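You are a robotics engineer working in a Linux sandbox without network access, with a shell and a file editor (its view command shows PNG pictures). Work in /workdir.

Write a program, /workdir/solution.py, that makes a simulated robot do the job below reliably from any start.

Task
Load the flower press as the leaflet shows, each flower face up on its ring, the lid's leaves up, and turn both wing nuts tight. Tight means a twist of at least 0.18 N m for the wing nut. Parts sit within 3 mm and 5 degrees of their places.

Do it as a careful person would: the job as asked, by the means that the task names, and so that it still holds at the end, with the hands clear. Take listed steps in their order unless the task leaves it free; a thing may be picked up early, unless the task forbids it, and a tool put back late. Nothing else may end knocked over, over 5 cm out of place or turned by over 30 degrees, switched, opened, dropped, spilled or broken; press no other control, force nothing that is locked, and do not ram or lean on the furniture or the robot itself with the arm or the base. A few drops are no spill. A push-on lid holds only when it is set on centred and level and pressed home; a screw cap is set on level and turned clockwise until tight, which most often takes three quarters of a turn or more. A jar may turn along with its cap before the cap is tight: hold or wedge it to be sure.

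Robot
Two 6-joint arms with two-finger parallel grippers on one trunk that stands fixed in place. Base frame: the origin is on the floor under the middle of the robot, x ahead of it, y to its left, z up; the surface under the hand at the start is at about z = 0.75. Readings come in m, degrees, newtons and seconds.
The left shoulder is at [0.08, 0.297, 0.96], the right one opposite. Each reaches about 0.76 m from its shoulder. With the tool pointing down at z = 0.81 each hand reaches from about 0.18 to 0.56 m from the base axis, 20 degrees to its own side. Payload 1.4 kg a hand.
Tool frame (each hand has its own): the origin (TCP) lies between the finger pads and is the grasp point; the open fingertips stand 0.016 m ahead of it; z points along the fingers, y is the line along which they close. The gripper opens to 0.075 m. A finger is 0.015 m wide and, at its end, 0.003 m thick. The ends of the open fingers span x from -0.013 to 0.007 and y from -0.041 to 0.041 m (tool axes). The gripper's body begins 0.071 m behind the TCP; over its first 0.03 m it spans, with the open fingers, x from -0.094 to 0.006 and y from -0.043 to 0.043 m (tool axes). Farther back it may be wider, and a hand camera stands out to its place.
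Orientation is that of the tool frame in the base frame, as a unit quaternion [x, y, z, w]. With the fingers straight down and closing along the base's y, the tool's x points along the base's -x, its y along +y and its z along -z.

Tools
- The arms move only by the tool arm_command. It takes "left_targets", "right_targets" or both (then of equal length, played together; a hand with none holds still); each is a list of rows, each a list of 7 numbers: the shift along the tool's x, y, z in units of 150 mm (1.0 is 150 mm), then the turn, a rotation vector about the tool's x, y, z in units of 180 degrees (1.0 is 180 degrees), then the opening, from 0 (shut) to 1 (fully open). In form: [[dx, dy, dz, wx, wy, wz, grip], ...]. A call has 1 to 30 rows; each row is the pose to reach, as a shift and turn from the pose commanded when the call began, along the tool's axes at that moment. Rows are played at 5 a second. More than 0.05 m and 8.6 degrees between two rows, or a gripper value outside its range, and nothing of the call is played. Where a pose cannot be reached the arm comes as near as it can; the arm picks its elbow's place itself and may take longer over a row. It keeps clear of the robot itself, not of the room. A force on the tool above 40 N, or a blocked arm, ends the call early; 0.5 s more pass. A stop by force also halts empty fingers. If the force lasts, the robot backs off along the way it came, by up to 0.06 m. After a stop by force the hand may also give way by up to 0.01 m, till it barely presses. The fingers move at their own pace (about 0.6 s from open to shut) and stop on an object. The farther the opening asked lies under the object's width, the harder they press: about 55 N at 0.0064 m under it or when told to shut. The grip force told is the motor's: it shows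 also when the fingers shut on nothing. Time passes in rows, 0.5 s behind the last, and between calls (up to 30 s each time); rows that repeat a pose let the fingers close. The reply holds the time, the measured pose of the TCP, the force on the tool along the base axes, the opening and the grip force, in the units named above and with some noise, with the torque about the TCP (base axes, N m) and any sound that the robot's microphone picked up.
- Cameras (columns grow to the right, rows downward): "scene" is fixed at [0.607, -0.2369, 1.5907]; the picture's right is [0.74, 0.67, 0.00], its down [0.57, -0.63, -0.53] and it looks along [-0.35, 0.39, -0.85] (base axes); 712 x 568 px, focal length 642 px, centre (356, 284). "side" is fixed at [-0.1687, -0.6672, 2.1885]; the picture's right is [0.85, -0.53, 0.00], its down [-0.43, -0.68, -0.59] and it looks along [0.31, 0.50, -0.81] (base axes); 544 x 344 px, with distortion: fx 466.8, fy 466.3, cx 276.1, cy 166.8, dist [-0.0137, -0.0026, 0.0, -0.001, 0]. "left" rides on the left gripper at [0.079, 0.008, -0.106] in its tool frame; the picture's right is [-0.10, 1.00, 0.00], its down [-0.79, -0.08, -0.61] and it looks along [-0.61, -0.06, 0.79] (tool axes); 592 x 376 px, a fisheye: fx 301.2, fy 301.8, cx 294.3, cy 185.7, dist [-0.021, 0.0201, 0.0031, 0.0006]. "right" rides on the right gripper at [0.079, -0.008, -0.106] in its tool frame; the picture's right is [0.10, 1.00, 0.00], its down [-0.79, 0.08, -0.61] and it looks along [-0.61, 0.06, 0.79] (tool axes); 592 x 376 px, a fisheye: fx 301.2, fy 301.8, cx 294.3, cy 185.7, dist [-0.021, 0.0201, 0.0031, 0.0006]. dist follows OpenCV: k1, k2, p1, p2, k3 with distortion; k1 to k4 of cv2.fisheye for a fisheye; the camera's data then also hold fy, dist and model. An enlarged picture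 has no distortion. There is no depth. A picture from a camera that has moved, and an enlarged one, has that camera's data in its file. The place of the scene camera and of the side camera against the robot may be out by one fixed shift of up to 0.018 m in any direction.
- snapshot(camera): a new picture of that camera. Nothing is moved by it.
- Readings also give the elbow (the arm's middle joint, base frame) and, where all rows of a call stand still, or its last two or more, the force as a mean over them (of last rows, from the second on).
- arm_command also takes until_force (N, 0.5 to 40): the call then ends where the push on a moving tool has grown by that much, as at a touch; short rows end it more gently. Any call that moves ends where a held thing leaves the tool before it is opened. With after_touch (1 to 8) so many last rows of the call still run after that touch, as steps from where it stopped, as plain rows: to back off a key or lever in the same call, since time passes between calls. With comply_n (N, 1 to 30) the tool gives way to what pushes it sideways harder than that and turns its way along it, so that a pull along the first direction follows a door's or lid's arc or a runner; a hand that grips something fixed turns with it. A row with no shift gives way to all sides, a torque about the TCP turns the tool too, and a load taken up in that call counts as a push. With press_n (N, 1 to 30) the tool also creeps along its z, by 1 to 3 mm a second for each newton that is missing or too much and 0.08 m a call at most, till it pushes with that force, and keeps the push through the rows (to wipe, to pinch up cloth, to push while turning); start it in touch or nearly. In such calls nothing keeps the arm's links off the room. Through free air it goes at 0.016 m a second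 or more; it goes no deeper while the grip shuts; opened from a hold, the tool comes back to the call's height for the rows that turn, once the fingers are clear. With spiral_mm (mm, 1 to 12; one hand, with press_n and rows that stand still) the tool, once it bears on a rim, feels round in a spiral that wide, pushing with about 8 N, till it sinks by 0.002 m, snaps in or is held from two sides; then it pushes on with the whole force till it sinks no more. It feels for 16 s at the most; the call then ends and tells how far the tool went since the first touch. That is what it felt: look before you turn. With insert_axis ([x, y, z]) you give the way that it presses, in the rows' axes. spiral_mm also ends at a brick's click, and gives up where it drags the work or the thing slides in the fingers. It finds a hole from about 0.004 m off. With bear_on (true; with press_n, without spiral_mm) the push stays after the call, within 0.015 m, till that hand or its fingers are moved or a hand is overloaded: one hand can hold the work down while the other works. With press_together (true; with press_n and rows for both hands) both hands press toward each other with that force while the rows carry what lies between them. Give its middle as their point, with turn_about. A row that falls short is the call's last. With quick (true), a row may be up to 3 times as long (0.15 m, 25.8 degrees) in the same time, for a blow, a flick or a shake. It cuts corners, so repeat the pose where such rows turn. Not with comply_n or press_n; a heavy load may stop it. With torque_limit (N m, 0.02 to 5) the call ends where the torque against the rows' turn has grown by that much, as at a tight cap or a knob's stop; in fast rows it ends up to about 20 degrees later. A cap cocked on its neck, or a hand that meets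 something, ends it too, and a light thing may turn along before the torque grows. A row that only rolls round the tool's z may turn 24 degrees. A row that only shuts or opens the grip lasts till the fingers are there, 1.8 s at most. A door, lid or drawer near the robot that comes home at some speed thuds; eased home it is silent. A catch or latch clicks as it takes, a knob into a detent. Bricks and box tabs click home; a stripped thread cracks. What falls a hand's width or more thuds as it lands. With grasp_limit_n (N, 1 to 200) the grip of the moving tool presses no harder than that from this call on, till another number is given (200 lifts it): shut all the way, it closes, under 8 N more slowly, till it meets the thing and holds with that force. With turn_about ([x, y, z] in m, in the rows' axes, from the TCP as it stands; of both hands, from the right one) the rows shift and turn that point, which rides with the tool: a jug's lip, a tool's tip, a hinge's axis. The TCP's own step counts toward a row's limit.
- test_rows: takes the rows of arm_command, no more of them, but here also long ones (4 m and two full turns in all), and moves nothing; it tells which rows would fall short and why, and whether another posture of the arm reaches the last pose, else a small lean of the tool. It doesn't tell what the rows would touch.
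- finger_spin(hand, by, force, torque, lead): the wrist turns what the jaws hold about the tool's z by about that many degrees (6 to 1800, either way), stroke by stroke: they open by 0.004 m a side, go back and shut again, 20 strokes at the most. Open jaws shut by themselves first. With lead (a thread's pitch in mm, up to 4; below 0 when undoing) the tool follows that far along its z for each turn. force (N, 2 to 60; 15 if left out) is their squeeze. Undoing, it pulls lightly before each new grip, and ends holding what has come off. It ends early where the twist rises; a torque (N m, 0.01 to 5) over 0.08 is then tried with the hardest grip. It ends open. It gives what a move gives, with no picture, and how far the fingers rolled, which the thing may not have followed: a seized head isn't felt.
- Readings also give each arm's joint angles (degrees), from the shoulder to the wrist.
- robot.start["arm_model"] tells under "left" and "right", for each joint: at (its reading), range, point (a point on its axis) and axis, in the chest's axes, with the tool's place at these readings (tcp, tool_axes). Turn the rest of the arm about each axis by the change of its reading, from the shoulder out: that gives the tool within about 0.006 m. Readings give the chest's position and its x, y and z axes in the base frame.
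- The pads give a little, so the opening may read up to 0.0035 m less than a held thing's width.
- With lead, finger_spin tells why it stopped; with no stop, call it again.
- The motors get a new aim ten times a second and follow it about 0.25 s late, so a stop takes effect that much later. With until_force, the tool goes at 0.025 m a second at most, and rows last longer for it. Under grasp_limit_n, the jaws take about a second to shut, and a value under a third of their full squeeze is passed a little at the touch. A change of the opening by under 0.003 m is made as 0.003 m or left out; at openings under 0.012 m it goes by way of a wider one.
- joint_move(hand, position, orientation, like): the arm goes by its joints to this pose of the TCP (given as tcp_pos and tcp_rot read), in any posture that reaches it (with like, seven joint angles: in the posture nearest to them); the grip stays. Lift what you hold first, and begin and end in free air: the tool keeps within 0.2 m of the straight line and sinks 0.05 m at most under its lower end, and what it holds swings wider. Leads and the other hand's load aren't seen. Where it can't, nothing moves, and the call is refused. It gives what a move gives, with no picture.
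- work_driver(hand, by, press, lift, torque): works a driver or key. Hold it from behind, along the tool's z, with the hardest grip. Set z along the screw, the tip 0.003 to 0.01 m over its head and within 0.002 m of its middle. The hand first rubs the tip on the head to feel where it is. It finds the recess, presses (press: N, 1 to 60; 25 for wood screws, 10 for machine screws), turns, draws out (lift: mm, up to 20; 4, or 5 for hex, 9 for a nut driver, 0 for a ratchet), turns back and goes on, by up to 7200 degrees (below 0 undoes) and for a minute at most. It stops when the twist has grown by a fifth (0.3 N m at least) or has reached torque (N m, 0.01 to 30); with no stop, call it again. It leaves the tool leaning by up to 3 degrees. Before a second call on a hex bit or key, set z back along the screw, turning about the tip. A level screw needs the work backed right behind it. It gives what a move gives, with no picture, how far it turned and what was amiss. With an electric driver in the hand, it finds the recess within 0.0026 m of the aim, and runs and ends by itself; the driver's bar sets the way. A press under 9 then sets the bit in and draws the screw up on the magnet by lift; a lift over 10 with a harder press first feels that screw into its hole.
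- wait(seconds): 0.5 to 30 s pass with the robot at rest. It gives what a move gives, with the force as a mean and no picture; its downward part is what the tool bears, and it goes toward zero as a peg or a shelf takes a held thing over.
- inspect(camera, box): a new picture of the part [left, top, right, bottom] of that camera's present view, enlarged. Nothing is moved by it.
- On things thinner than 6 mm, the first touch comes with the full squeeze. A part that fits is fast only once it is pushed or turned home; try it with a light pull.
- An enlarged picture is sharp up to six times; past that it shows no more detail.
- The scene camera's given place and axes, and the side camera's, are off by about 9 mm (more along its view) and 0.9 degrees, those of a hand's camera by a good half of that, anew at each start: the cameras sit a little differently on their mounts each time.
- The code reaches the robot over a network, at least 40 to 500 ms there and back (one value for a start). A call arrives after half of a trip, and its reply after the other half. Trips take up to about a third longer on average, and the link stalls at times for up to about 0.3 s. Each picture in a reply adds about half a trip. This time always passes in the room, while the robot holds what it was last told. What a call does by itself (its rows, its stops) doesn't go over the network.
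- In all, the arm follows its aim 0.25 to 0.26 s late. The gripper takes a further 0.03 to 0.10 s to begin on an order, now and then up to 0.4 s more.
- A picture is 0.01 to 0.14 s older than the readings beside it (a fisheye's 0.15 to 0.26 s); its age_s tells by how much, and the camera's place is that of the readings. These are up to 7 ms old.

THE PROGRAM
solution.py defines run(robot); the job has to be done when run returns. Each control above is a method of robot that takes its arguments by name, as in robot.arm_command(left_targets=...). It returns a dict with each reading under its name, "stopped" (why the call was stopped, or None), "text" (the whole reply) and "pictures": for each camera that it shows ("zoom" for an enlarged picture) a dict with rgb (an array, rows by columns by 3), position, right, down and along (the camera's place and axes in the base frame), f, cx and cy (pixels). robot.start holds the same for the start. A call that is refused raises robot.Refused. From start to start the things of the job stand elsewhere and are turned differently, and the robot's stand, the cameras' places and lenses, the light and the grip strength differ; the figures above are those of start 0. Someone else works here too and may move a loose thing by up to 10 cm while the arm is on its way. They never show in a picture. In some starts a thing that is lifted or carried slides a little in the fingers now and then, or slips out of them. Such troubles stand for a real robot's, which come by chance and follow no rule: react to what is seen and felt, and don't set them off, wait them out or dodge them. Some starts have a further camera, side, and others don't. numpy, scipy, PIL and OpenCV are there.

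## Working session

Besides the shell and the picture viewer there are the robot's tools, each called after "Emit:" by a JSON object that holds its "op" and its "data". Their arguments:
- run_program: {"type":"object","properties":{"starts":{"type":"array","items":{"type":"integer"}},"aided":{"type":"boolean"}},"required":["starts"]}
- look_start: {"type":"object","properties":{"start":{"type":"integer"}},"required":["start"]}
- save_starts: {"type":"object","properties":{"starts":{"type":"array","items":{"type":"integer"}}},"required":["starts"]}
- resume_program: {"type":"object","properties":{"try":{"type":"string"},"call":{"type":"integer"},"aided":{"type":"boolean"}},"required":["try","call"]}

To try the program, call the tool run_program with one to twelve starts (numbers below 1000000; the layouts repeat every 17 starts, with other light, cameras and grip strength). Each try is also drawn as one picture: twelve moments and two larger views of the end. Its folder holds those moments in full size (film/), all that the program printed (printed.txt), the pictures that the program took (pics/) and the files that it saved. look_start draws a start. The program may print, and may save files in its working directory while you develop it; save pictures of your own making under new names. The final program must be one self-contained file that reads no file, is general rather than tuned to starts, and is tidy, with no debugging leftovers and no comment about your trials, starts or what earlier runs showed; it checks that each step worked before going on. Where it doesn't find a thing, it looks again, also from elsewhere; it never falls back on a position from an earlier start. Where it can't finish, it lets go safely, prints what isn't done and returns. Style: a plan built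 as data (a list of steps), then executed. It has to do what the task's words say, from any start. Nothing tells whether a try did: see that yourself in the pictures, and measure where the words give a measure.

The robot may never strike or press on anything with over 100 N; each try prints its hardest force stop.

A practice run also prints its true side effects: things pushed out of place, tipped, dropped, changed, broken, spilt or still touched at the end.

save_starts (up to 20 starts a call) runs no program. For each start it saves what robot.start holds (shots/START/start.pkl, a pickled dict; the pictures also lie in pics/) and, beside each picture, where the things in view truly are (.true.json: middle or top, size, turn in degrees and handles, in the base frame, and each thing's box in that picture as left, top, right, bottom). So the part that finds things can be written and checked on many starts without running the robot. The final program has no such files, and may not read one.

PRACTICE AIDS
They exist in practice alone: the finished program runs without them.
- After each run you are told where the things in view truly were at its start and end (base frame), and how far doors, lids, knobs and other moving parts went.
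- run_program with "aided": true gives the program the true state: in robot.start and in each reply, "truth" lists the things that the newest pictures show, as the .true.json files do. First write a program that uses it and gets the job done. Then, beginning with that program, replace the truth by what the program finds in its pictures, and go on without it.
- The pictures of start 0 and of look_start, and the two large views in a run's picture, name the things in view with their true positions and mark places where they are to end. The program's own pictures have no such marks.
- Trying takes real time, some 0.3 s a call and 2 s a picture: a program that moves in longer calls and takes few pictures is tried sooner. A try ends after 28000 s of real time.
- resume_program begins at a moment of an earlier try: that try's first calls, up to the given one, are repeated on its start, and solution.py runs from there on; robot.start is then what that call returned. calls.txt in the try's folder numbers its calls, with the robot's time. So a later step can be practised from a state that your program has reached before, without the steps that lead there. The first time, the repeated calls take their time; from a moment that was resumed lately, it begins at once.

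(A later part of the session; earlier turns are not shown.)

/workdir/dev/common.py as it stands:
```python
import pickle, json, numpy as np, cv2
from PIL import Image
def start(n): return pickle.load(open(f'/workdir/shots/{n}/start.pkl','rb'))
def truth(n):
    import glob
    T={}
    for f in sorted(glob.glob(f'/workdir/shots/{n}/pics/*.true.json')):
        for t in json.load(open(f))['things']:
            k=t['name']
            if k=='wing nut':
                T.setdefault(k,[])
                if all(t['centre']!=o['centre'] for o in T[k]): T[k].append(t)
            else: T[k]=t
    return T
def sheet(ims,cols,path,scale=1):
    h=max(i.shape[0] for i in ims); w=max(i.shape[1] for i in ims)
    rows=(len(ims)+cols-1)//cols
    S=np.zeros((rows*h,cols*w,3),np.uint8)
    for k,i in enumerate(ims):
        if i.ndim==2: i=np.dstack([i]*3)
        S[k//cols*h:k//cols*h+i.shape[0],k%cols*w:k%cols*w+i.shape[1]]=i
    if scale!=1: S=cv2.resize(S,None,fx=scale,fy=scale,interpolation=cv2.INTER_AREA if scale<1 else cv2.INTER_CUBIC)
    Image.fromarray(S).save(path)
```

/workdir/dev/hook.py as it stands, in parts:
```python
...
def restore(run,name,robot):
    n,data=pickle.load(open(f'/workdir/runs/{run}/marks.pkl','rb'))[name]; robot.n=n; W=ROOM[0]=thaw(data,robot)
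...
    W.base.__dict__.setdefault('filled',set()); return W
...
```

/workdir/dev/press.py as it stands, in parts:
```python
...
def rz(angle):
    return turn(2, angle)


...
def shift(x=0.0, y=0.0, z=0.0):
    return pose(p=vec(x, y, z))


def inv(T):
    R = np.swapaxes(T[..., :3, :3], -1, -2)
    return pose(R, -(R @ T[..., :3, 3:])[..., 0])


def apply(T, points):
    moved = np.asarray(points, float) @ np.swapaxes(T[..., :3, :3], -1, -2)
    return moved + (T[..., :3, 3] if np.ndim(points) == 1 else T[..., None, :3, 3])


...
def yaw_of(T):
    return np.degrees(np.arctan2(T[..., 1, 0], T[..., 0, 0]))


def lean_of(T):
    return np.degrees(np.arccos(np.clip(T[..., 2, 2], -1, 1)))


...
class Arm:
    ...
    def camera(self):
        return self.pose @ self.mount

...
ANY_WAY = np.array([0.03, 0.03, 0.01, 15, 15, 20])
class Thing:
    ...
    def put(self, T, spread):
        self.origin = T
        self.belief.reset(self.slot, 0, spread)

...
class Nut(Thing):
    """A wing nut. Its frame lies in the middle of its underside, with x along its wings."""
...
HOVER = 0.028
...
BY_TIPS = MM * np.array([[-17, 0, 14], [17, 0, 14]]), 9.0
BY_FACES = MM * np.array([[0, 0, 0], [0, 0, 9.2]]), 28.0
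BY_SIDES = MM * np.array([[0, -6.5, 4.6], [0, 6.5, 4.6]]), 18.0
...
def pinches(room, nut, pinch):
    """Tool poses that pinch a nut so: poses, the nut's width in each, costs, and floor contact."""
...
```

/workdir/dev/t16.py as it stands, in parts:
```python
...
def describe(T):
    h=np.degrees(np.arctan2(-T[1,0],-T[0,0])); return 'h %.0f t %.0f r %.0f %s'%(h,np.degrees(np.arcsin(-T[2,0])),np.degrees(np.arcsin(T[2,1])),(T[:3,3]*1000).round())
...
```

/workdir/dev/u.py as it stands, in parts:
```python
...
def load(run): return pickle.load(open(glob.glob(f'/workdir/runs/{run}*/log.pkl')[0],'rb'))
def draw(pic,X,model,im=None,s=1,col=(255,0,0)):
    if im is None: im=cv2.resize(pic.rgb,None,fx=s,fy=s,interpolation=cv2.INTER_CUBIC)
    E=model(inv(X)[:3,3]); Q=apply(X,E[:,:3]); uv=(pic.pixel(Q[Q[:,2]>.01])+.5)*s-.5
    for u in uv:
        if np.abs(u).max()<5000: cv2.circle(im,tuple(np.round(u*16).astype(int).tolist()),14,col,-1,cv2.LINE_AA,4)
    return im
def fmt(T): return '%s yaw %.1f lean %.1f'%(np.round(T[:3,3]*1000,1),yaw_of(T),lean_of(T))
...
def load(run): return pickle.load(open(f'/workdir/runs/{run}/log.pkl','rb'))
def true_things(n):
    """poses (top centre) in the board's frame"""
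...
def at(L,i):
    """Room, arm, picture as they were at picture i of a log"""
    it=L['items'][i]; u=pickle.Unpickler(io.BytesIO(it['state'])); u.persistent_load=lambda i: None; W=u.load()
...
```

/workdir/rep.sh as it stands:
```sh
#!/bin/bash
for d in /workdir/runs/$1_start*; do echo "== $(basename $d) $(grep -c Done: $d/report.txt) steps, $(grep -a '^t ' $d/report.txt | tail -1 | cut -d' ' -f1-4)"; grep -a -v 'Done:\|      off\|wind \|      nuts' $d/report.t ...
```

```bash
cd /workdir && cat dev/hook.py dev/full.py dev/u.py dev/p12.py dev/sub.py dev/t14.py dev/t16.py
```

```text
"""development logging: keeps every picture with the state of the Room at that moment"""
import press,pickle,sys,io,os
from press import *
np.set_printoptions(suppress=True,linewidth=200,precision=2)
ITEMS=[]; ROOM=[None]; K=np.repeat([1000,1],3); TRACE=open('trace.txt','w')
def trace(*a): print(*a,file=TRACE,flush=True)
class Count:
    def __init__(s,r): s.r=r; s.n=0; s.start=r.start; s.Refused=r.Refused; s.clock=0; s.last=None; s.truth=r.start.get('truth')
    def __getattr__(s,k):
        f=getattr(s.r,k)
        def call(**kw):
            s.n+=1; r=f(**kw); s.clock=r.get('clock',s.clock); s.last=r
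            if r.get('truth'): s.truth=r['truth']
            if r.get('stopped'): trace('   call',s.n,'STOP',r['stopped'])
            for l in r['text'].split('\n'):
                if 'sound' in l or 'hear' in l: trace('   call',s.n,l)
            return r
        return call
class P(pickle.Pickler):
    def persistent_id(s,o): return 'robot' if isinstance(o,Count) else None
def freeze(W):
    b=io.BytesIO(); P(b).dump(W); return b.getvalue()
def thaw(data,robot):
    u=pickle.Unpickler(io.BytesIO(data)); u.persistent_load=lambda i: robot; return u.load()
_pic=Arm.picture
def picture(s,*a,**k):
    r0=s.reading; p=_pic(s,*a,**k); r=s.robot.last; W=ROOM[0]; p.index=len(ITEMS); tag=sys._getframe(1).f_code.co_name
    z=dict(r['pictures']['zoom']); z['rgb']=cv2.imencode('.png',z['rgb'],[cv2.IMWRITE_PNG_COMPRESSION,1])[1]
    ITEMS.append(dict(side=s.side,pic=z,tag=tag,state=freeze(W),truth=r.get('truth'),call=s.robot.n))
    trace('pic',p.index,'call',s.robot.n,'t',s.robot.clock,s.side,tag,sys._getframe(2).f_code.co_name,'creep',untwist(inv(r0)@s.reading)*K)
    return p
Arm.picture=picture
_fit=Fit.__init__
def fit(s,picture,model,guess,*a,**k):
    _fit(s,picture,model,guess,*a,**k)
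    if not isinstance(getattr(model,'__self__',None),Nut): pass
    if 0: trace('   fit',getattr(getattr(model,'__self__',None),'name','?'),'match %.2f marked %.2f seen %.2f'%(s.match,s.marked,s.seen),untwist(inv(guess)@s.pose)*K)
Fit.__init__=fit
_up=Belief.update
def update(s,*a,**k):
    r=_up(s,*a,**k); trace('   surprise %.1f'%s.surprise,'' if r else 'REJECTED'); return r
Belief.update=update
_init=Room.__init__
def init(s,robot): ROOM[0]=s; _init(s,robot)
Room.__init__=init
_settle=Arm.settle; _slide=Arm.slide
def settle(s,T,*a,**k):
    s.log=[]; r=_settle(s,T,*a,**k)
    trace('   settle',a[:1],[np.round(gap(p,T)[:3]*1000,1).tolist() for p in s.log],gap(s.pose,T)[3:],'F',s.force); s.log=[]; return r
def slide(s,*a,**k):
    r=_slide(s,*a,**k); s.__dict__.setdefault('log',[]).append(s.pose); return r
Arm.settle=settle; Arm.slide=slide
MARKS={}
def mark(name):
    W=ROOM[0]; MARKS[name]=(W.robot.n,freeze(W)); print('MARK',name,'call',W.robot.n,'t',W.robot.clock); trace('MARK',name,'call',W.robot.n)
def restore(run,name,robot):
    n,data=pickle.load(open(f'/workdir/runs/{run}/marks.pkl','rb'))[name]; robot.n=n; W=ROOM[0]=thaw(data,robot)
    for a in W.arms: a.__dict__.setdefault('shyness',0); a.__dict__.setdefault('stirred',False); a.__dict__.setdefault('astride',W.base if a.__dict__.get('steadying') else None)
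    W.base.__dict__.setdefault('filled',set()); return W
def save(robot=None):
    pickle.dump(dict(items=ITEMS),open('log.pkl','wb')); pickle.dump(MARKS,open('marks.pkl','wb'))
def fmt(T): return '%s yaw %.1f lean %.1f'%(np.round(T[:3,3]*1000,1),yaw_of(T),lean_of(T))
def tr(name): return [(x['centre'],x['yaw'],x.get('tilt')) for x in (ROOM[0].robot.truth or []) if name in x['name']]

_rfit=Room.fit; _mn=Room.match_nut
def rfit(s,arm,picture,thing,*a,**k):
    f=_rfit(s,arm,picture,thing,*a,**k); trace('   fit',thing.name,'match %.2f marked %.2f seen %.2f'%(f.match,f.marked,f.seen),untwist(inv(inv(arm.camera)@thing.pose)@f.pose)*K); return f
def mn(s,picture,nut,groups,reach):
    f,sc=_mn(s,picture,nut,groups,reach); g=groups[0][0]; trace('   nut score %.2f match %.2f seen %.2f'%(sc,f.match,f.seen),untwist(inv(g[len(g)//2])@f.pose)*K if len(groups)==1 else ''); picture.nutfit=f.pose
    if hasattr(picture,'index'): ITEMS[picture.index]['nutfit']=f.pose
    return f,sc
Room.fit=rfit; Room.match_nut=mn
_sl=Room.see_load
def sl(s,arm,*a,**k):
    h=arm.hold; _sl(s,arm,*a,**k); trace('   load',arm.held.name,'w %.1f'%(arm.width*1000),untwist(inv(h)@arm.hold)*K)
Room.see_load=sl
def attempt(W,f,*a):
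    for i in range(3):
        try: return f(W,*a)
        except Setback as e:
            print('SETBACK',e,'call',W.robot.n); trace('SETBACK',e)
            for arm in W.arms:
                if arm.held: W.set_down(arm)
    raise RuntimeError
"""runs the plan with a mark after every step; UNTIL = first step not to run; FROM = (run, mark) to resume"""
from hook import *
import press,builtins,traceback
REPORT=open('report.txt','w')
def say(*a): builtins.print(*a,file=REPORT,flush=True); trace(*a)
press.print=lambda *a: say('t %.0f c %d'%(ROOM[0].robot.clock,ROOM[0].robot.n),*a)
_see=press.see_on_stud
def see(W,a):
    g=_see(W,a); say('      off %.0f'%g,fmt(inv(W.base.pose)@a.nut.pose),[(x[0][2],x[1]) for x in tr('nut') if x[0][2]>.8],[(x[0][2],x[2]) for x in tr('lid')]); return g
press.see_on_stud=see
_wind=press.wind
def wind(a,*k,**o):
    w=a.width; r=_wind(a,*k,**o); say('      t %.0f wind %s %.0f w %.1f %.1f f %.0f'%(a.robot.clock,a.side[0],k[2],w*1000,a.width*1000,a.robot.last[a.side+'_gripper_force']),a.torque,a.force,(a.robot.last['stopped'] or '')[:70]); return r
press.wind=wind
def flowers(W):
    b=tr('press base')
    if not b: return
    B=pose(rz(b[0][1]),b[0][0]); out=[]
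    for n in ('pink','yellow','purple','white blot'):
        out+=['%s %s t%s'%(n,(apply(inv(B),x[0])*1000).round(1),x[2]) for x in tr(n)]
    say('      TRUE',*out,'| seen',[round(off_ring(W,f)*1000,1) for f in W.flowers],'yaw',b[0][1],round(yaw_of(W.base.pose)))
def go(robot,until=99,source=None):
    robot=Count(robot); i=0
    if source: W=restore(source[0],source[1],robot); i=source[1]
    else: W=Room(robot)
    plan=make_plan(W); t0=time.process_time()
    try:
        while i<min(until,len(plan)):
            if not carry_out(W,*plan[i]): say('GAVE UP',plan[i][0]); break
            if plan[i][1] is check_flowers: flowers(W)
            if plan[i][1] is stand_nut: say('      nuts',[fmt(n.pose) if n.known else None for n in W.nuts],tr('nut'))
            i+=1; MARKS[i]=(robot.n,freeze(W)); trace('MARK',i,'call',robot.n)
        print('steps',i,'cpu %.0f'%(time.process_time()-t0))
    except BaseException: say(traceback.format_exc()); raise
    finally: save()
import glob,pickle,common
from press import *
from common import sheet
np.set_printoptions(suppress=True,linewidth=200,precision=2)
def load(run): return pickle.load(open(glob.glob(f'/workdir/runs/{run}*/log.pkl')[0],'rb'))
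def draw(pic,X,model,im=None,s=1,col=(255,0,0)):
    if im is None: im=cv2.resize(pic.rgb,None,fx=s,fy=s,interpolation=cv2.INTER_CUBIC)
    E=model(inv(X)[:3,3]); Q=apply(X,E[:,:3]); uv=(pic.pixel(Q[Q[:,2]>.01])+.5)*s-.5
    for u in uv:
        if np.abs(u).max()<5000: cv2.circle(im,tuple(np.round(u*16).astype(int).tolist()),14,col,-1,cv2.LINE_AA,4)
    return im
def fmt(T): return '%s yaw %.1f lean %.1f'%(np.round(T[:3,3]*1000,1),yaw_of(T),lean_of(T))
class Replay:
    class Refused(Exception): pass
    def __init__(s,log): s.start=log['start']
    def inspect(s,camera,box): return dict(pictures=dict(zoom=s.next))
def replay(run):
    log=load(run); r=Replay(log); W=Room(r)
    def pics():
        for it in log['items']:
            a=W.left if it['side']=='left' else W.right; r.next=it['pic']; a.width=it['width']; p=a.picture()
            if a.mount is a.told_mount: p.fm=a.find_mount(p)
            yield a,p
    return W,pics()
SURVEY=['009_start%d'%n for n in (1,2,7,8,11,12,13,15)]
def load(run): return pickle.load(open(f'/workdir/runs/{run}/log.pkl','rb'))
def true_things(n):
    """poses (top centre) in the board's frame"""
    T=common.truth(n%17); g=np.array(T['green blotting pad']['centre']); p=np.array(T['purple aster']['centre'])
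    d=g-p; yaw=np.degrees(np.arctan2(d[1],d[0])-np.arctan2(.505,-.015)); B=pose(rz(yaw),[*(g-rz(yaw)@[.005,.235,0])[:2],.759]); out={}
    for k,z in (('press base',.775),('white blotting pad',.780),('green blotting pad',.780),('press lid',.787),('pink cosmos',.783),('yellow daisy',.783),('purple aster',.783)):
        out[k]=inv(B)@pose(rz(T[k]['yaw']),[*T[k]['centre'][:2],z])
    for i,t in enumerate(T['wing nut']):
        R=rz(t['yaw'])@rx(t['tilt']); out['nut%d'%i]=inv(B)@pose(R,np.array(t['centre'])-R@[0,0,.0098])
    return out
import io
def at(L,i):
    """Room, arm, picture as they were at picture i of a log"""
    it=L['items'][i]; u=pickle.Unpickler(io.BytesIO(it['state'])); u.persistent_load=lambda i: None; W=u.load()
    a=W.left if it['side']=='left' else W.right; z=dict(it['pic']); z['rgb']=z['rgb'] if z['rgb'].ndim==3 else cv2.imdecode(z['rgb'],1); p=Picture(z); p.hide_fingers(a.mount,a.width); return W,a,p
def save(im,s=1): sheet([im],1,'/workdir/v/a.png',s)
from full import go
def run(robot): go(robot,12)
def sub(f,a,b):
    f='/workdir/src/'+f; s=open(f).read(); assert s.count(a)==1,(f,a,s.count(a)); open(f,'w').write(s.replace(a,b,1))
from u import *
import time,fake,press
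def setup(n):
    W=Room(fake.Fake(n)); T=common.truth(n); TT=true_things(n)
    g=np.array(T['green blotting pad']['centre']); p=np.array(T['purple aster']['centre']); d=g-p; yaw=np.degrees(np.arctan2(d[1],d[0])-np.arctan2(.505,-.015)); B=pose(rz(yaw),[*(g-rz(yaw)@[.005,.235,0])[:2],.759])
    W.board.put(B,FLAT)
    for i in (0,1): W.nuts[i].put(B@TT['nut%d'%i],FLAT)
    places=W.places(.01)+UP*.016; sites=np.concatenate([pose(rz(y),places) for y in (-100,-90,-80)]); sites=sites[site_cost(sites)<8]
    W.base.put(sites[(site_cost(sites) + (np.maximum(0, 0.04 - W.space(W.base, sites)) / 0.012) ** 2).argmin()],FLAT); W.base.rise=.026
    for a in W.arms: W.park(a)
    return W
def describe(T):
    h=np.degrees(np.arctan2(-T[1,0],-T[0,0])); return 'h %.0f t %.0f r %.0f %s'%(h,np.degrees(np.arcsin(-T[2,0])),np.degrees(np.arcsin(T[2,1])),(T[:3,3]*1000).round())
def take(s,arm,thing,target,force,width,touch=False):
    print(' take',arm.side[0],describe(target),'w %.0f'%(width*1000),end=' '); arm.follow(paced(W.leg(arm,arm.pose,target),.02,5)); arm.held,arm.hold=thing,inv(target)@thing.pose; arm.width=width; thing.lose()
def travel(s,arm,T):
    N=T@arm.hold; print('-> put',describe(T),'lean %.0f'%lean_of(N),end=' '); nut=arm.held; arm.held=None; m=apply(N,Nut.MIDDLE)
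    nut.put(min((nut.resting(rz(yaw_of(N))@rx(t),m,BOARD_TOP) for t in (0,112,-112)),key=lambda X:norm(gap(X,N)[3:])),FLAT); raise StopIteration
import sys
for n in eval(sys.argv[1]):
  for i in (0,1):
    W=setup(n); nut=W.nuts[i]; user=W.left if nut.pose[1,3]>W.nuts[1-i].pose[1,3] else W.right
    W.take=lambda *a:take(W,*a); W.see_load=lambda *a,**k:0; W.travel=lambda *a:travel(W,*a)
    print(n,i,user.side[0],'base',W.base.pose[:2,3],end=''); t0=time.time()
    for k in range(3):
        try: user.nut=nut; stand_nut(W,user); print('ok'); break
        except StopIteration: print('%.1fs'%(time.time()-t0),end='\n                ')
        except Setback as e: print('  !!',e); break
import resource; print('MB',resource.getrusage(0).ru_maxrss//1024)
from u import *
import hook
class R: n=0
def why(W,arm,stages,opening,without,margin=0):
    S=np.stack(np.broadcast_arrays(*stages),1); sl=arm.slack(S); ok=sl.min(1)>1.5
    print(arm.side,'reach per stage',(sl>1.5).sum(0),'all',ok.sum(),'best slack',sl.min(1).max().round(1))
    if ok.any():
        boxes,halves=W.obstacles(arm,without); pts=hand_points(opening); spare=0.06*norm(pts*[1,0,1]-UP*FINGERTIP)
        r=np.array([((abs(apply(inv(b)@S[ok],pts))-h).max(-1)-spare).min(-1) for b,h in zip(boxes,halves)])
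        best=np.argsort(-r.min((0,2)))[:4]
        for i in best: k=np.unravel_index(r[:,i].argmin(),r[:,i].shape); print('   ',describe(S[ok][i,0]),'clear %.1f'%(r[:,i].min()*1000),'box',k[0],(halves[k[0]]*2000).round(),'stage',k[1],'slack %.0f'%sl[ok][i].min())
def describe(T):
    h=np.degrees(np.arctan2(-T[1,0],-T[0,0])); return 'h %.0f t %.0f r %.0f %s'%(h,np.degrees(np.arcsin(-T[2,0])),np.degrees(np.arcsin(T[2,1])),(T[:3,3]*1000).round())
if __name__=='__main__':
  for run in ('030_start46','030_start50'):
    W=hook.restore(run,4,R()); print(fmt(W.board.pose),fmt(W.base.pose),[fmt(f.pose) for f in W.flowers])
    flower=W.flowers[0]; base=W.base
    seat=pose(flower.pose[:3,:3],apply(base.pose,(-RING,0,base.rise+flower.height+.002)))
    headings, tilts = grid(range(-180, 180, 15), range(-20, 41, 10))
    tools = sunk(hand(flower.middle, headings, tilts), flower.size[1], flower.pose[2,3]-.0045, False); placed=seat@inv(flower.pose)@tools
    for a in W.arms: why(W,a,[tools, shift(z=HOVER) @ tools, placed, shift(z=HOVER) @ placed],.044,[flower,*W.arms])
```

```bash
cd /workdir && ./rep.sh 030 170 | head -150
```

```text
== 030_start36 12 steps, t 481 c 201
      TRUE pink [-44.  -1.  -2.] t0 yellow [-1. -1. -2.] t0 purple [43.  0. -2.] t0 white blot [ 0.  0. -7.] t0 | seen [np.float64(0.8), np.float64(1.5), np.float64(1.5)]
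== 030_start37 12 steps, t 373 c 186
t 74 c 26 Trouble (set the press within reach of both hands): the base has slipped out of the fingers.
      TRUE pink [-44.   -0.8  -2. ] t0 yellow [ 0.  0. -2.] t0 purple [43.   0.8 -2. ] t0 white blot [ 0.  0. -7.] t0 | seen [np.float64(1.2), np.float64(0.5), np.float64
== 030_start41 10 steps, t 1724 c 690
t 284 c 149 Trouble (lay the purple flower on its ring): the purple flower does not stay in the middle of its ring.
      TRUE pink [-43.   1.  -2.] t0 yellow [ 1. -1. -2.] t0 purple [45. -1. -2.] t0 white blot [ 1. -1. -7.] t0 | seen [np.float64(1.9), np.float64(1.2), np.float64(0.2)]
t 428 c 223 Trouble (stand the left wing nut up): the wing nut has slipped out of the fingers.
t 766 c 338 Trouble (stand the left wing nut up): the wing nut is nowhere to be seen.
t 1090 c 454 Trouble (stand the left wing nut up): the wing nut is nowhere to be seen.
t 1415 c 574 Trouble (stand the left wing nut up): the wing nut is nowhere to be seen.
t 1724 c 690 Trouble (stand the left wing nut up): the wing nut is nowhere to be seen.
GAVE UP stand the left wing nut up
== 030_start42 10 steps, t 431 c 212
      TRUE pink [-45.   0.  -2.] t0 yellow [ 1.  0. -2.] t0 purple [43.  0. -2.] t0 white blot [ 0.  0. -7.] t0 | seen [np.float64(1.0), np.float64(0.7), np.float64(1.9)]
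t 340 c 171 Trouble (stand the left wing nut up): the fingers have missed the wing nut.
t 362 c 181 Trouble (stand the left wing nut up): the fingers have missed the wing nut.
t 386 c 192 Trouble (stand the left wing nut up): the fingers have missed the wing nut.
t 409 c 202 Trouble (stand the left wing nut up): the fingers have missed the wing nut.
t 431 c 212 Trouble (stand the left wing nut up): the fingers have missed the wing nut.
GAVE UP stand the left wing nut up
== 030_start43 12 steps, t 945 c 389
      TRUE pink [-46.  -1.  -2.] t0 yellow [-2. -1. -2.] t0 purple [42.  0. -2.] t0 white blot [-1. -1. -7.] t0 | seen [np.float64(0.6), np.float64(1.4), np.float64(1.5)]
t 796 c 325 Trouble (stand the left wing nut up): the wing nut is nowhere to be seen.
== 030_start44 12 steps, t 579 c 294
t 215 c 103 Trouble (check all three flowers): a flower has strayed from its ring.
t 312 c 161 Trouble (check all three flowers): a flower has strayed from its ring.
      TRUE pink [-46.   0.  -2.] t0 yellow [ 0.  1. -2.] t0 purple [43. -1. -2.] t0 white blot [ 1.  0. -7.] t0 | seen [np.float64(1.3), np.float64(1.4), np.float64(1.9)]
== 030_start45 10 steps, t 590 c 312
t 221 c 98 Trouble (put on the white pad, rings up): the white pad does not go over the studs.
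      TRUE pink [-45.    0.2  -2. ] t0 yellow [-0.  1. -2.] t0 purple [43.   0.8 -2. ] t0 white blot [-0.  1. -7.] t0 | seen [np.float64(0.4), np.float64(0.7), np.float64
t 494 c 257 Trouble (put on the lid, leaves up): the lid does not go over the studs.
t 575 c 304 Trouble (stand the left wing nut up): neither hand can take the wing nut.
t 579 c 306 Trouble (stand the left wing nut up): neither hand can take the wing nut.
t 583 c 308 Trouble (stand the left wing nut up): neither hand can take the wing nut.
t 586 c 310 Trouble (stand the left wing nut up): neither hand can take the wing nut.
t 590 c 312 Trouble (stand the left wing nut up): neither hand can take the wing nut.
GAVE UP stand the left wing nut up
== 030_start46 4 steps, t 153 c 69
t 141 c 61 Trouble (lay the pink flower on its ring): neither hand can take the pink flower.
t 144 c 63 Trouble (lay the pink flower on its ring): neither hand can take the pink flower.
t 147 c 65 Trouble (lay the pink flower on its ring): neither hand can take the pink flower.
t 150 c 67 Trouble (lay the pink flower on its ring): neither hand can take the pink flower.
t 153 c 69 Trouble (lay the pink flower on its ring): neither hand can take the pink flower.
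GAVE UP lay the pink flower on its ring
== 030_start47 12 steps, t 445 c 216
      TRUE pink [-45.  -1.  -2.] t0 yellow [ 1. -1. -2.] t0 purple [45. -1. -2.] t0 white blot [ 0. -1. -7.] t0 | seen [np.float64(1.2), np.float64(0.8), np.float64(0.9)]
t 358 c 176 Trouble (stand the left wing nut up): the wing nut has slipped out of the fingers.
== 030_start49 11 steps, t 492 c 245
      TRUE pink [-43.    0.2  -2. ] t0 yellow [-0.  1. -2.] t0 purple [43.   0.8 -2. ] t0 white blot [-0.  1. -7.] t0 | seen [np.float64(1.7), np.float64(0.7), np.float64
t 471 c 235 Trouble (stand the right wing nut up): the wing nut is not where it was.
t 477 c 239 Trouble (stand the right wing nut up): neither hand can take the wing nut.
t 486 c 241 Trouble (stand the right wing nut up): neither hand can take the wing nut.
t 489 c 243 Trouble (stand the right wing nut up): neither hand can take the wing nut.
t 492 c 245 Trouble (stand the right wing nut up): neither hand can take the wing nut.
GAVE UP stand the right wing nut up
== 030_start50 4 steps, t 152 c 67
t 139 c 59 Trouble (lay the pink flower on its ring): neither hand can take the pink flower.
t 143 c 61 Trouble (lay the pink flower on its ring): neither hand can take the pink flower.
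t 146 c 63 Trouble (lay the pink flower on its ring): neither hand can take the pink flower.
t 149 c 65 Trouble (lay the pink flower on its ring): neither hand can take the pink flower.
t 152 c 67 Trouble (lay the pink flower on its ring): neither hand can take the pink flower.
GAVE UP lay the pink flower on its ring
== 030_start57 12 steps, t 501 c 231
      TRUE pink [-45.   2.  -2.] t0 yellow [ 0.  1. -2.] t0 purple [45.  0. -2.] t0 white blot [ 0.  0. -7.] t0 | seen [np.float64(1.3), np.float64(1.1), np.float64(0.5)]
```

```bash
cd /workdir && for r in 45 49 42; do echo == $r; grep -a -n 'MARK 10' runs/030_start$r/trace.txt; awk '/MARK 10/{f=1} f' runs/030_start$r/trace.txt | cut -c1-220 | head -40; done
```

```text
== 45
348:MARK 10 call 304
MARK 10 call 304
t 575 c 304 Trouble (stand the left wing nut up): neither hand can take the wing nut.
t 579 c 306 Trouble (stand the left wing nut up): neither hand can take the wing nut.
t 583 c 308 Trouble (stand the left wing nut up): neither hand can take the wing nut.
t 586 c 310 Trouble (stand the left wing nut up): neither hand can take the wing nut.
t 590 c 312 Trouble (stand the left wing nut up): neither hand can take the wing nut.
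GAVE UP stand the left wing nut up
== 49
252:MARK 10 call 214
MARK 10 call 214
pic 52 call 217 t 429.8 right confirm take creep [-0.5   0.45 -0.84 -0.02 -0.12 -0.01]
   nut score 0.73 match 0.88 seen 1.00 [ 2.79 -1.16 -0.99 -0.12 -0.55 -1.43]
   surprise 13.3 
   settle (0.0015,) [[-2.3, -3.0, -3.7], [0.4, 2.2, 3.7], [0.0, -0.7, -2.1]] [-0.05  0.12 -0.1 ] F [0.2 0.6 0. ]
pic 53 call 224 t 440.6 right see_load sl creep [-1.1   0.6  -0.6   0.08 -0.1   0.1 ]
   nut score 0.63 match 0.90 seen 0.89 [ 0.11 -1.42  0.78 -3.16 -0.99 -2.26]
   load wing nut w 33.1 [ 0.11 -1.42  0.78 -3.16 -0.99 -2.26]
   settle (0.003,) [[0.8, -0.3, 1.2]] [ 0.52 -0.18 -0.35] F [-1.3 -2.4  0.1]
pic 54 call 232 t 460.2 left spot_nut follow_leads creep [ 0.33 -0.96  0.5   0.02 -0.02 -0.02]
   nut score 0.58 match 0.63 seen 1.00 
   surprise 1.4 
t 460 c 232 Done: stand the left wing nut up.
      nuts ['[453.9  54.2 759.1] yaw 57.8 lean 0.5', '[ 594.8 -235.1  770.9] yaw 12.5 lean 140.6'] [([0.593, -0.239, 0.758], 13.0, 140), ([0.459, 0.054, 0.769], 59.0, 0)]
MARK 11 call 232
pic 55 call 235 t 471.4 right confirm take creep [-0.9  -0.72 -0.04  0.3  -0.11 -0.16]
   nut score 0.10 match 0.16 seen 1.00 [ 6.42  2.88 -1.47  1.92 -3.85  2.95]
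t 471 c 235 Trouble (stand the right wing nut up): the wing nut is not where it was.
pic 56 call 239 t 477.4 right spot_nut follow_leads creep [-0.17  1.   -0.66  0.02 -0.02  0.01]
   nut score 0.66 match 0.93 seen 1.00 
   surprise 0.0 
t 477 c 239 Trouble (stand the right wing nut up): neither hand can take the wing nut.
t 486 c 241 Trouble (stand the right wing nut up): neither hand can take the wing nut.
t 489 c 243 Trouble (stand the right wing nut up): neither hand can take the wing nut.
t 492 c 245 Trouble (stand the right wing nut up): neither hand can take the wing nut.
GAVE UP stand the right wing nut up
== 42
210:MARK 10 call 165
MARK 10 call 165
pic 40 call 167 t 332.5 left confirm take creep [-1.05 -0.42  0.67 -0.    0.04 -0.  ]
   nut score 0.70 match 0.86 seen 1.00 [ 0.66 -0.96 -0.32 -0.89 -0.13  0.33]
   surprise 2.9 
   settle (0.0015,) [[0.8, -0.5, -0.8]] [-0.21  0.2   0.12] F [-1.7  1.   3.6]
t 340 c 171 Trouble (stand the left wing nut up): the fingers have missed the wing nut.
pic 41 call 175 t 345.3 left spot_nut follow_leads creep [-0.88 -0.83  0.09 -0.07 -0.07  0.04]
   nut score 0.67 match 0.86 seen 1.00 
   surprise 0.0 
pic 42 call 177 t 354.6 left confirm take creep [-1.02 -0.5   0.55 -0.02  0.09  0.06]
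   nut score 0.70 match 0.88 seen 1.00 [ 1.87 -0.36 -0.18 -0.1   0.02  1.35]
   surprise 6.1 
   settle (0.0015,) [[-0.1, 0.8, -1.0]] [-0.02  0.14 -0.05] F [-0.7 -0.2  2.2]
t 362 c 181 Trouble (stand the left wing nut up): the fingers have missed the wing nut.
pic 43 call 185 t 367.5 left spot_nut follow_leads creep [-1.01 -0.96  0.39 -0.04 -0.02  0.17]
   nut score 0.69 match 0.82 seen 1.00 
   surprise 0.0 
pic 44 call 187 t 377.1 left confirm take creep [-1.11 -0.35  0.23 -0.02  0.07  0.11]
   nut score 0.70 match 0.86 seen 1.00 [ 1.64 -0.67  0.11  0.21 -0.3   0.21]
   surprise 4.6 
   settle (0.0015,) [[1.9, -0.5, -1.1], [0.8, -1.0, -1.1]] [-0.37 -0.37 -0.1 ] F [-0.3  0.3  1.5]
t 386 c 192 Trouble (stand the left wing nut up): the fingers have missed the wing nut.
pic 45 call 196 t 391.5 left spot_nut follow_leads creep [-0.97 -0.83  0.31 -0.09 -0.03  0.08]
   nut score 0.68 match 0.86 seen 1.00 
   surprise 0.0 
pic 46 call 198 t 401.1 left confirm take creep [-0.76 -0.42  0.53  0.05  0.05  0.09]
   nut score 0.69 match 0.87 seen 1.00 [ 1.63 -0.09  0.07 -0.06 -0.04  0.99]
   surprise 4.5 
   settle (0.0015,) [[-0.7, -0.6, -1.2]] [-0.2  -0.04  0.05] F [0.  0.3 3. ]
t 409 c 202 Trouble (stand the left wing nut up): the fingers have missed the wing nut.
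pic 47 call 206 t 414.2 left spot_nut follow_leads creep [-1.06 -0.95  0.58 -0.02 -0.    0.04]
   nut score 0.69 match 0.86 seen 1.00 
   surprise 0.0 
pic 48 call 208 t 423.2 left confirm take creep [-1.1  -0.35  0.36  0.1   0.07  0.08]
   nut score 0.71 match 0.85 seen 1.00 [ 1.44 -0.14  0.01 -0.07 -0.03  1.09]
   surprise 3.7 
   settle (0.0015,) [[0.9, -1.3, -1.0]] [-0.21 -0.06 -0.11] F [-0.4 -0.1  1.8]
t 431 c 212 Trouble (stand the left wing nut up): the fingers have missed the wing nut.
GAVE UP stand the left wing nut up
```

```bash
cd /workdir/dev && cat > t17.py <<'E'
from u import *
import hook,t16
for run,i in (('030_start42',40),('030_start49',56)):
    L=load(run); W,a,p=at(L,i); it=L['items'][i]
    print(run,fmt(W.board.pose),[ (fmt(inv(W.board.pose)@n.pose)) if n.known else None for n in W.nuts])
    print([(x['centre'],x['yaw'],x.get('tilt')) for x in it['truth'] if 'nut' in x['name']])
    print(t16.describe(a.pose))
ims=[]
for run,i in (('030_start42',40),('030_start42',41),('030_start49',55),('030_start49',56)):
    L=load(run); W,a,p=at(L,i); it=L['items'][i]
    ims.append(draw(p,it['nutfit'],W.nuts[0].edges))
sheet(ims,2,'/workdir/v/a.png',1)
E
python3 t17.py; cat ../runs/030_start42/calls.txt | sed -n 165,172p | cut -c1-300
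```

```text
030_start42 [473.1 108.3 758.9] yaw -1.5 lean 0.0 ['[-177.2  -65.3    4.7] yaw -117.8 lean 133.4', '[-140.7 -212.8    8.7] yaw 94.3 lean 112.2']
[([0.336, -0.101, 0.764], 93.0, 112), ([0.287, 0.051, 0.758], -119.0, 132)]
h -30 t -0 r -0 [282.  53. 795.]
030_start49 [445.1 111.4 758.9] yaw 4.1 lean 0.0 ['[  4.7 -57.6   0.1] yaw 53.7 lean 0.5', None]
[([0.593, -0.239, 0.758], 13.0, 140), ([0.459, 0.054, 0.769], 59.0, 0)]
h -105 t -12 r 0 [ 588. -303.  829.]
165 328.7 s inspect
166 332.5 s arm_command
167 333.0 s inspect
168 335.6 s arm_command
169 337.5 s arm_command
170 338.6 s arm_command
171 340.2 s arm_command
172 341.9 s arm_command
```

View /workdir/v/a.png

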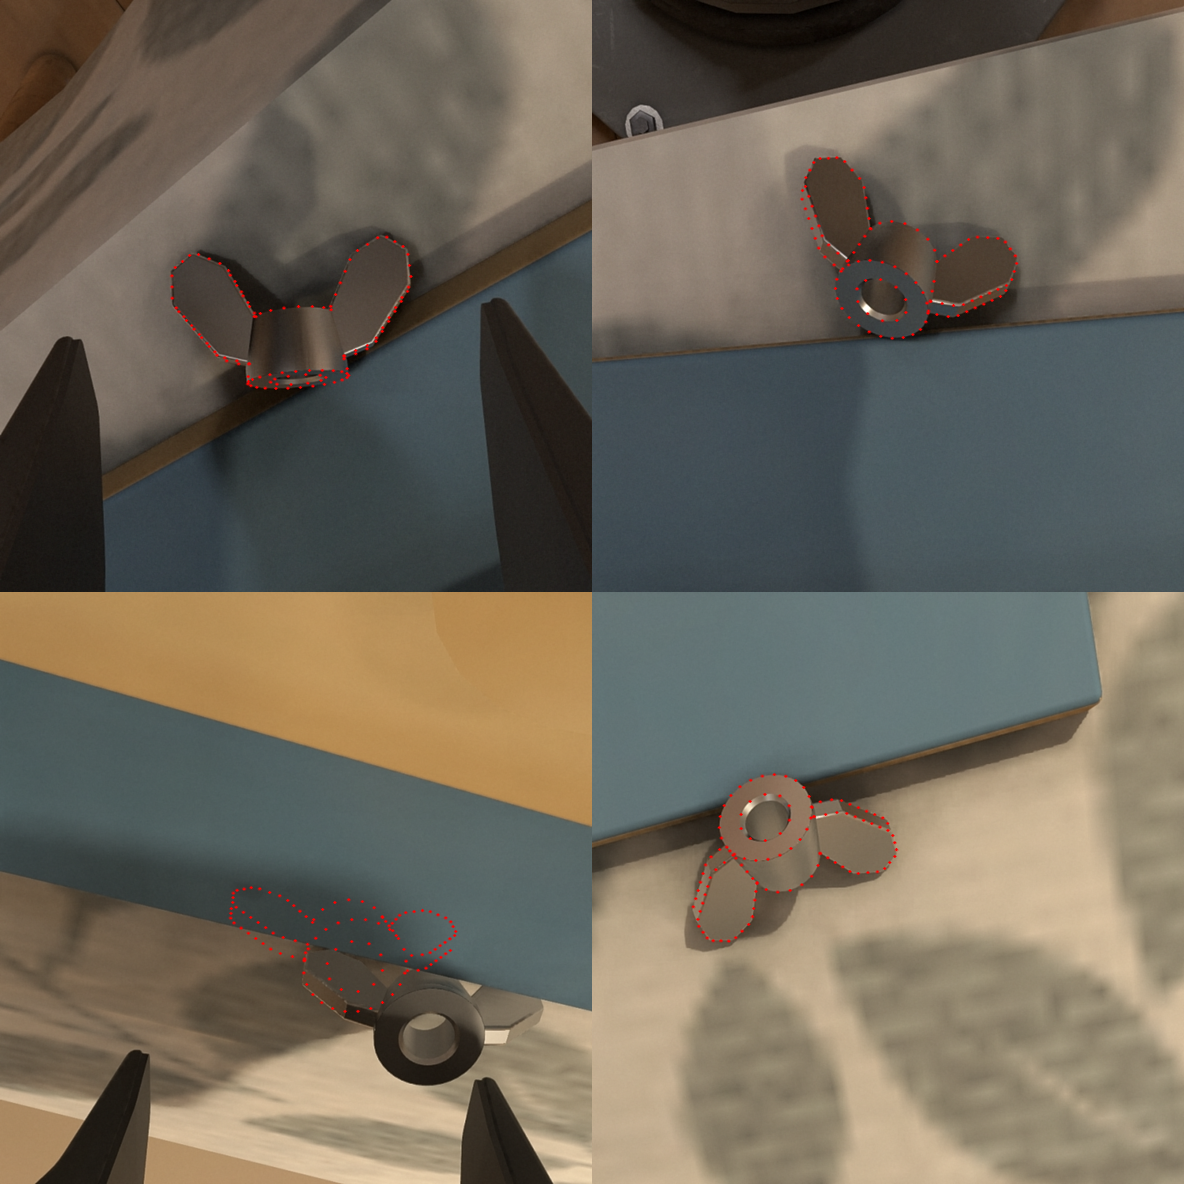

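```bash
cd /workdir/dev && cat > t18.py <<'E'
from u import *
for n in range(17):
    TT=true_things(n); T=common.truth(n)
    g=np.array(T['green blotting pad']['centre']); p=np.array(T['purple aster']['centre']); d=g-p; yaw=np.degrees(np.arctan2(d[1],d[0])-np.arctan2(.505,-.015)); B=g-rz(yaw)@[.005,.235,0]
    print(n,'board',(B[:2]*1000).round(),round(yaw),' | '.join('%s y%.0f t%.0f'%((apply(TT['nut%d'%i],Nut.MIDDLE)*1000).round(),yaw_of(TT['nut%d'%i]),lean_of(TT['nut%d'%i])) for i in (0,1)),[t['centre'][:2] for t in T['wing nut']])
E
python3 t18.py; cat fake.py
```

```text
0 board [372. 137.] -1 [ 95. -89.   5.] y69 t112 | [123.  57.   5.] y-66 t112 [[0.466, 0.047], [0.496, 0.192]]
1 board [479. -39.] 0 [121.  62.   5.] y-103 t112 | [   2. -146.    5.] y135 t112 [[0.601, 0.022], [0.48, -0.185]]
2 board [413.  95.] 1 [185. 100.  -4.] y87 t112 | [20.  9.  5.] y164 t112 [[0.596, 0.199], [0.432, 0.104]]
3 board [354. -45.] 5 [99. 19.  5.] y160 t112 | [  78. -207.    5.] y-14 t112 [[0.451, -0.017], [0.449, -0.244]]
4 board [467.  57.] 1 [-137. -227.    5.] y-74 t112 | [  72. -186.    5.] y-153 t112 [[0.333, -0.172], [0.542, -0.128]]
5 board [456. 134.] 2 [26. 96.  5.] y76 t112 | [-123.   31.    5.] y58 t112 [[0.479, 0.231], [0.332, 0.161]]
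6 board [368. -55.] 0 [-101.  -68.    5.] y-51 t112 | [146. -67.   5.] y127 t112 [[0.268, -0.124], [0.515, -0.121]]
7 board [465.  40.] 0 [170.  95.   3.] y125 t136 | [-57. 109.   5.] y-145 t112 [[0.635, 0.135], [0.408, 0.149]]
8 board [470. 107.] -1 [-129. -212.    5.] y94 t112 | [-180.  -61.   -1.] y-118 t133 [[0.336, -0.101], [0.288, 0.051]]
9 board [368. 106.] 0 [ 168. -173.    3.] y159 t136 | [-86.  96.   5.] y154 t112 [[0.536, -0.067], [0.282, 0.202]]
10 board [465.  66.] 1 [  94. -344.    5.] y-21 t120 | [-129. -205.    5.] y-133 t112 [[0.567, -0.276], [0.341, -0.142]]
11 board [420.  17.] 2 [178.  21.   0.] y92 t148 | [  98. -202.    5.] y150 t112 [[0.597, 0.043], [0.524, -0.182]]
12 board [408.  82.] 4 [-179.  -55.    1.] y-45 t123 | [180. -91.  -2.] y-11 t90 [[0.234, 0.014], [0.595, 0.006]]
13 board [414. -16.] 0 [-205.   86.   -5.] y60 t123 | [-91. -17.   5.] y86 t112 [[0.209, 0.07], [0.323, -0.033]]
14 board [473.   8.] 2 [ -53. -127.    5.] y-172 t112 | [142.  24.   5.] y146 t112 [[0.423, -0.12], [0.614, 0.036]]
15 board [450. 110.] 4 [ 117. -359.    0.] y9 t141 | [-14. -30.   5.] y28 t112 [[0.593, -0.239], [0.438, 0.079]]
16 board [348.  61.] 6 [139.  19.   5.] y-97 t112 | [-137. -122.    5.] y-102 t112 [[0.484, 0.093], [0.223, -0.074]]
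from press import *
import common
class Fake:
    """kinematics only"""
    class Refused(Exception): pass
    def __init__(s,n):
        s.start=common.start(n); s.r={k:v for k,v in s.start.items() if k!='pictures'}; s.n=0; s.rows=0
        s.T={a:pose(Rotation.from_quat(s.start[a+'_tcp_rot']).as_matrix(),s.start[a+'_tcp_pos']) for a in ('left','right')}
    def arm_command(s,quick=False,**kw):
        for a in ('left','right'):
            if a+'_targets' in kw:
                r=np.array(kw[a+'_targets']); assert len(r)<=30
                T=s.T[a]@twist(r[:,:6]*np.repeat([.15,180],3)); d=gap(np.concatenate([[s.T[a]],T[:-1]]),T); k=3 if quick else 1
                assert norm(d[:,:3]).max()<.05*k and norm(d[:,3:]).max()<8.6*k
                s.T[a]=T[-1]; s.r[a+'_tcp_pos']=T[-1][:3,3]; s.r[a+'_tcp_rot']=Rotation.from_matrix(T[-1][:3,:3]).as_quat(); s.r[a+'_grip_width']=r[-1,6]*.075; s.rows+=len(r); s.n+=1
        return dict(s.r,stopped=None,text='')
    def inspect(s,camera,box): return dict(pictures=dict(zoom=None))
```

```bash
cd /workdir/dev && cat > t19.py <<'E'
from u import *
import hook,t16,time
class R: n=0
def test(W,nut):
    print(fmt(W.board.pose),'| nut',fmt(inv(W.board.pose)@nut.pose),'mid',(nut.middle*1000).round(1),'low %.1f'%(apply(nut.pose,nut.rims[:,:3])[:,2].min()*1000))
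    for name,pinch in (('tips',BY_TIPS),('faces',BY_FACES),('sides',BY_SIDES)):
        tools,widths,cost,touch=pinches(W,nut,pinch); print(name,len(tools))
        if len(tools):
            for a in W.arms: t16.why(W,a,[tools,shift(z=HOVER)@tools],.048,[nut,*W.arms])
if __name__=='__main__':
    W=hook.restore('030_start45',10,R()); test(W,W.left.nut)
    L=load('030_start49'); W,a,p=at(L,56); W.right.nut.put(a.camera@L['items'][56]['nutfit'],ANY_WAY); test(W,W.right.nut)
E
python3 t19.py
```

```text
[426.5  18.6 758.9] yaw 1.9 lean 0.0 | nut [173.3  20.8   4.7] yaw 85.9 lean 161.7 mid [601.9  44.1 754.3] low 743.8
tips 0
faces 0
sides 0
[445.1 111.4 758.9] yaw 4.1 lean 0.0 | nut [ 108.6 -352.    -0.4] yaw 8.8 lean 141.0 mid [ 579.7 -238.1  750.9] low 742.3
tips 0
faces 0
sides 0
```

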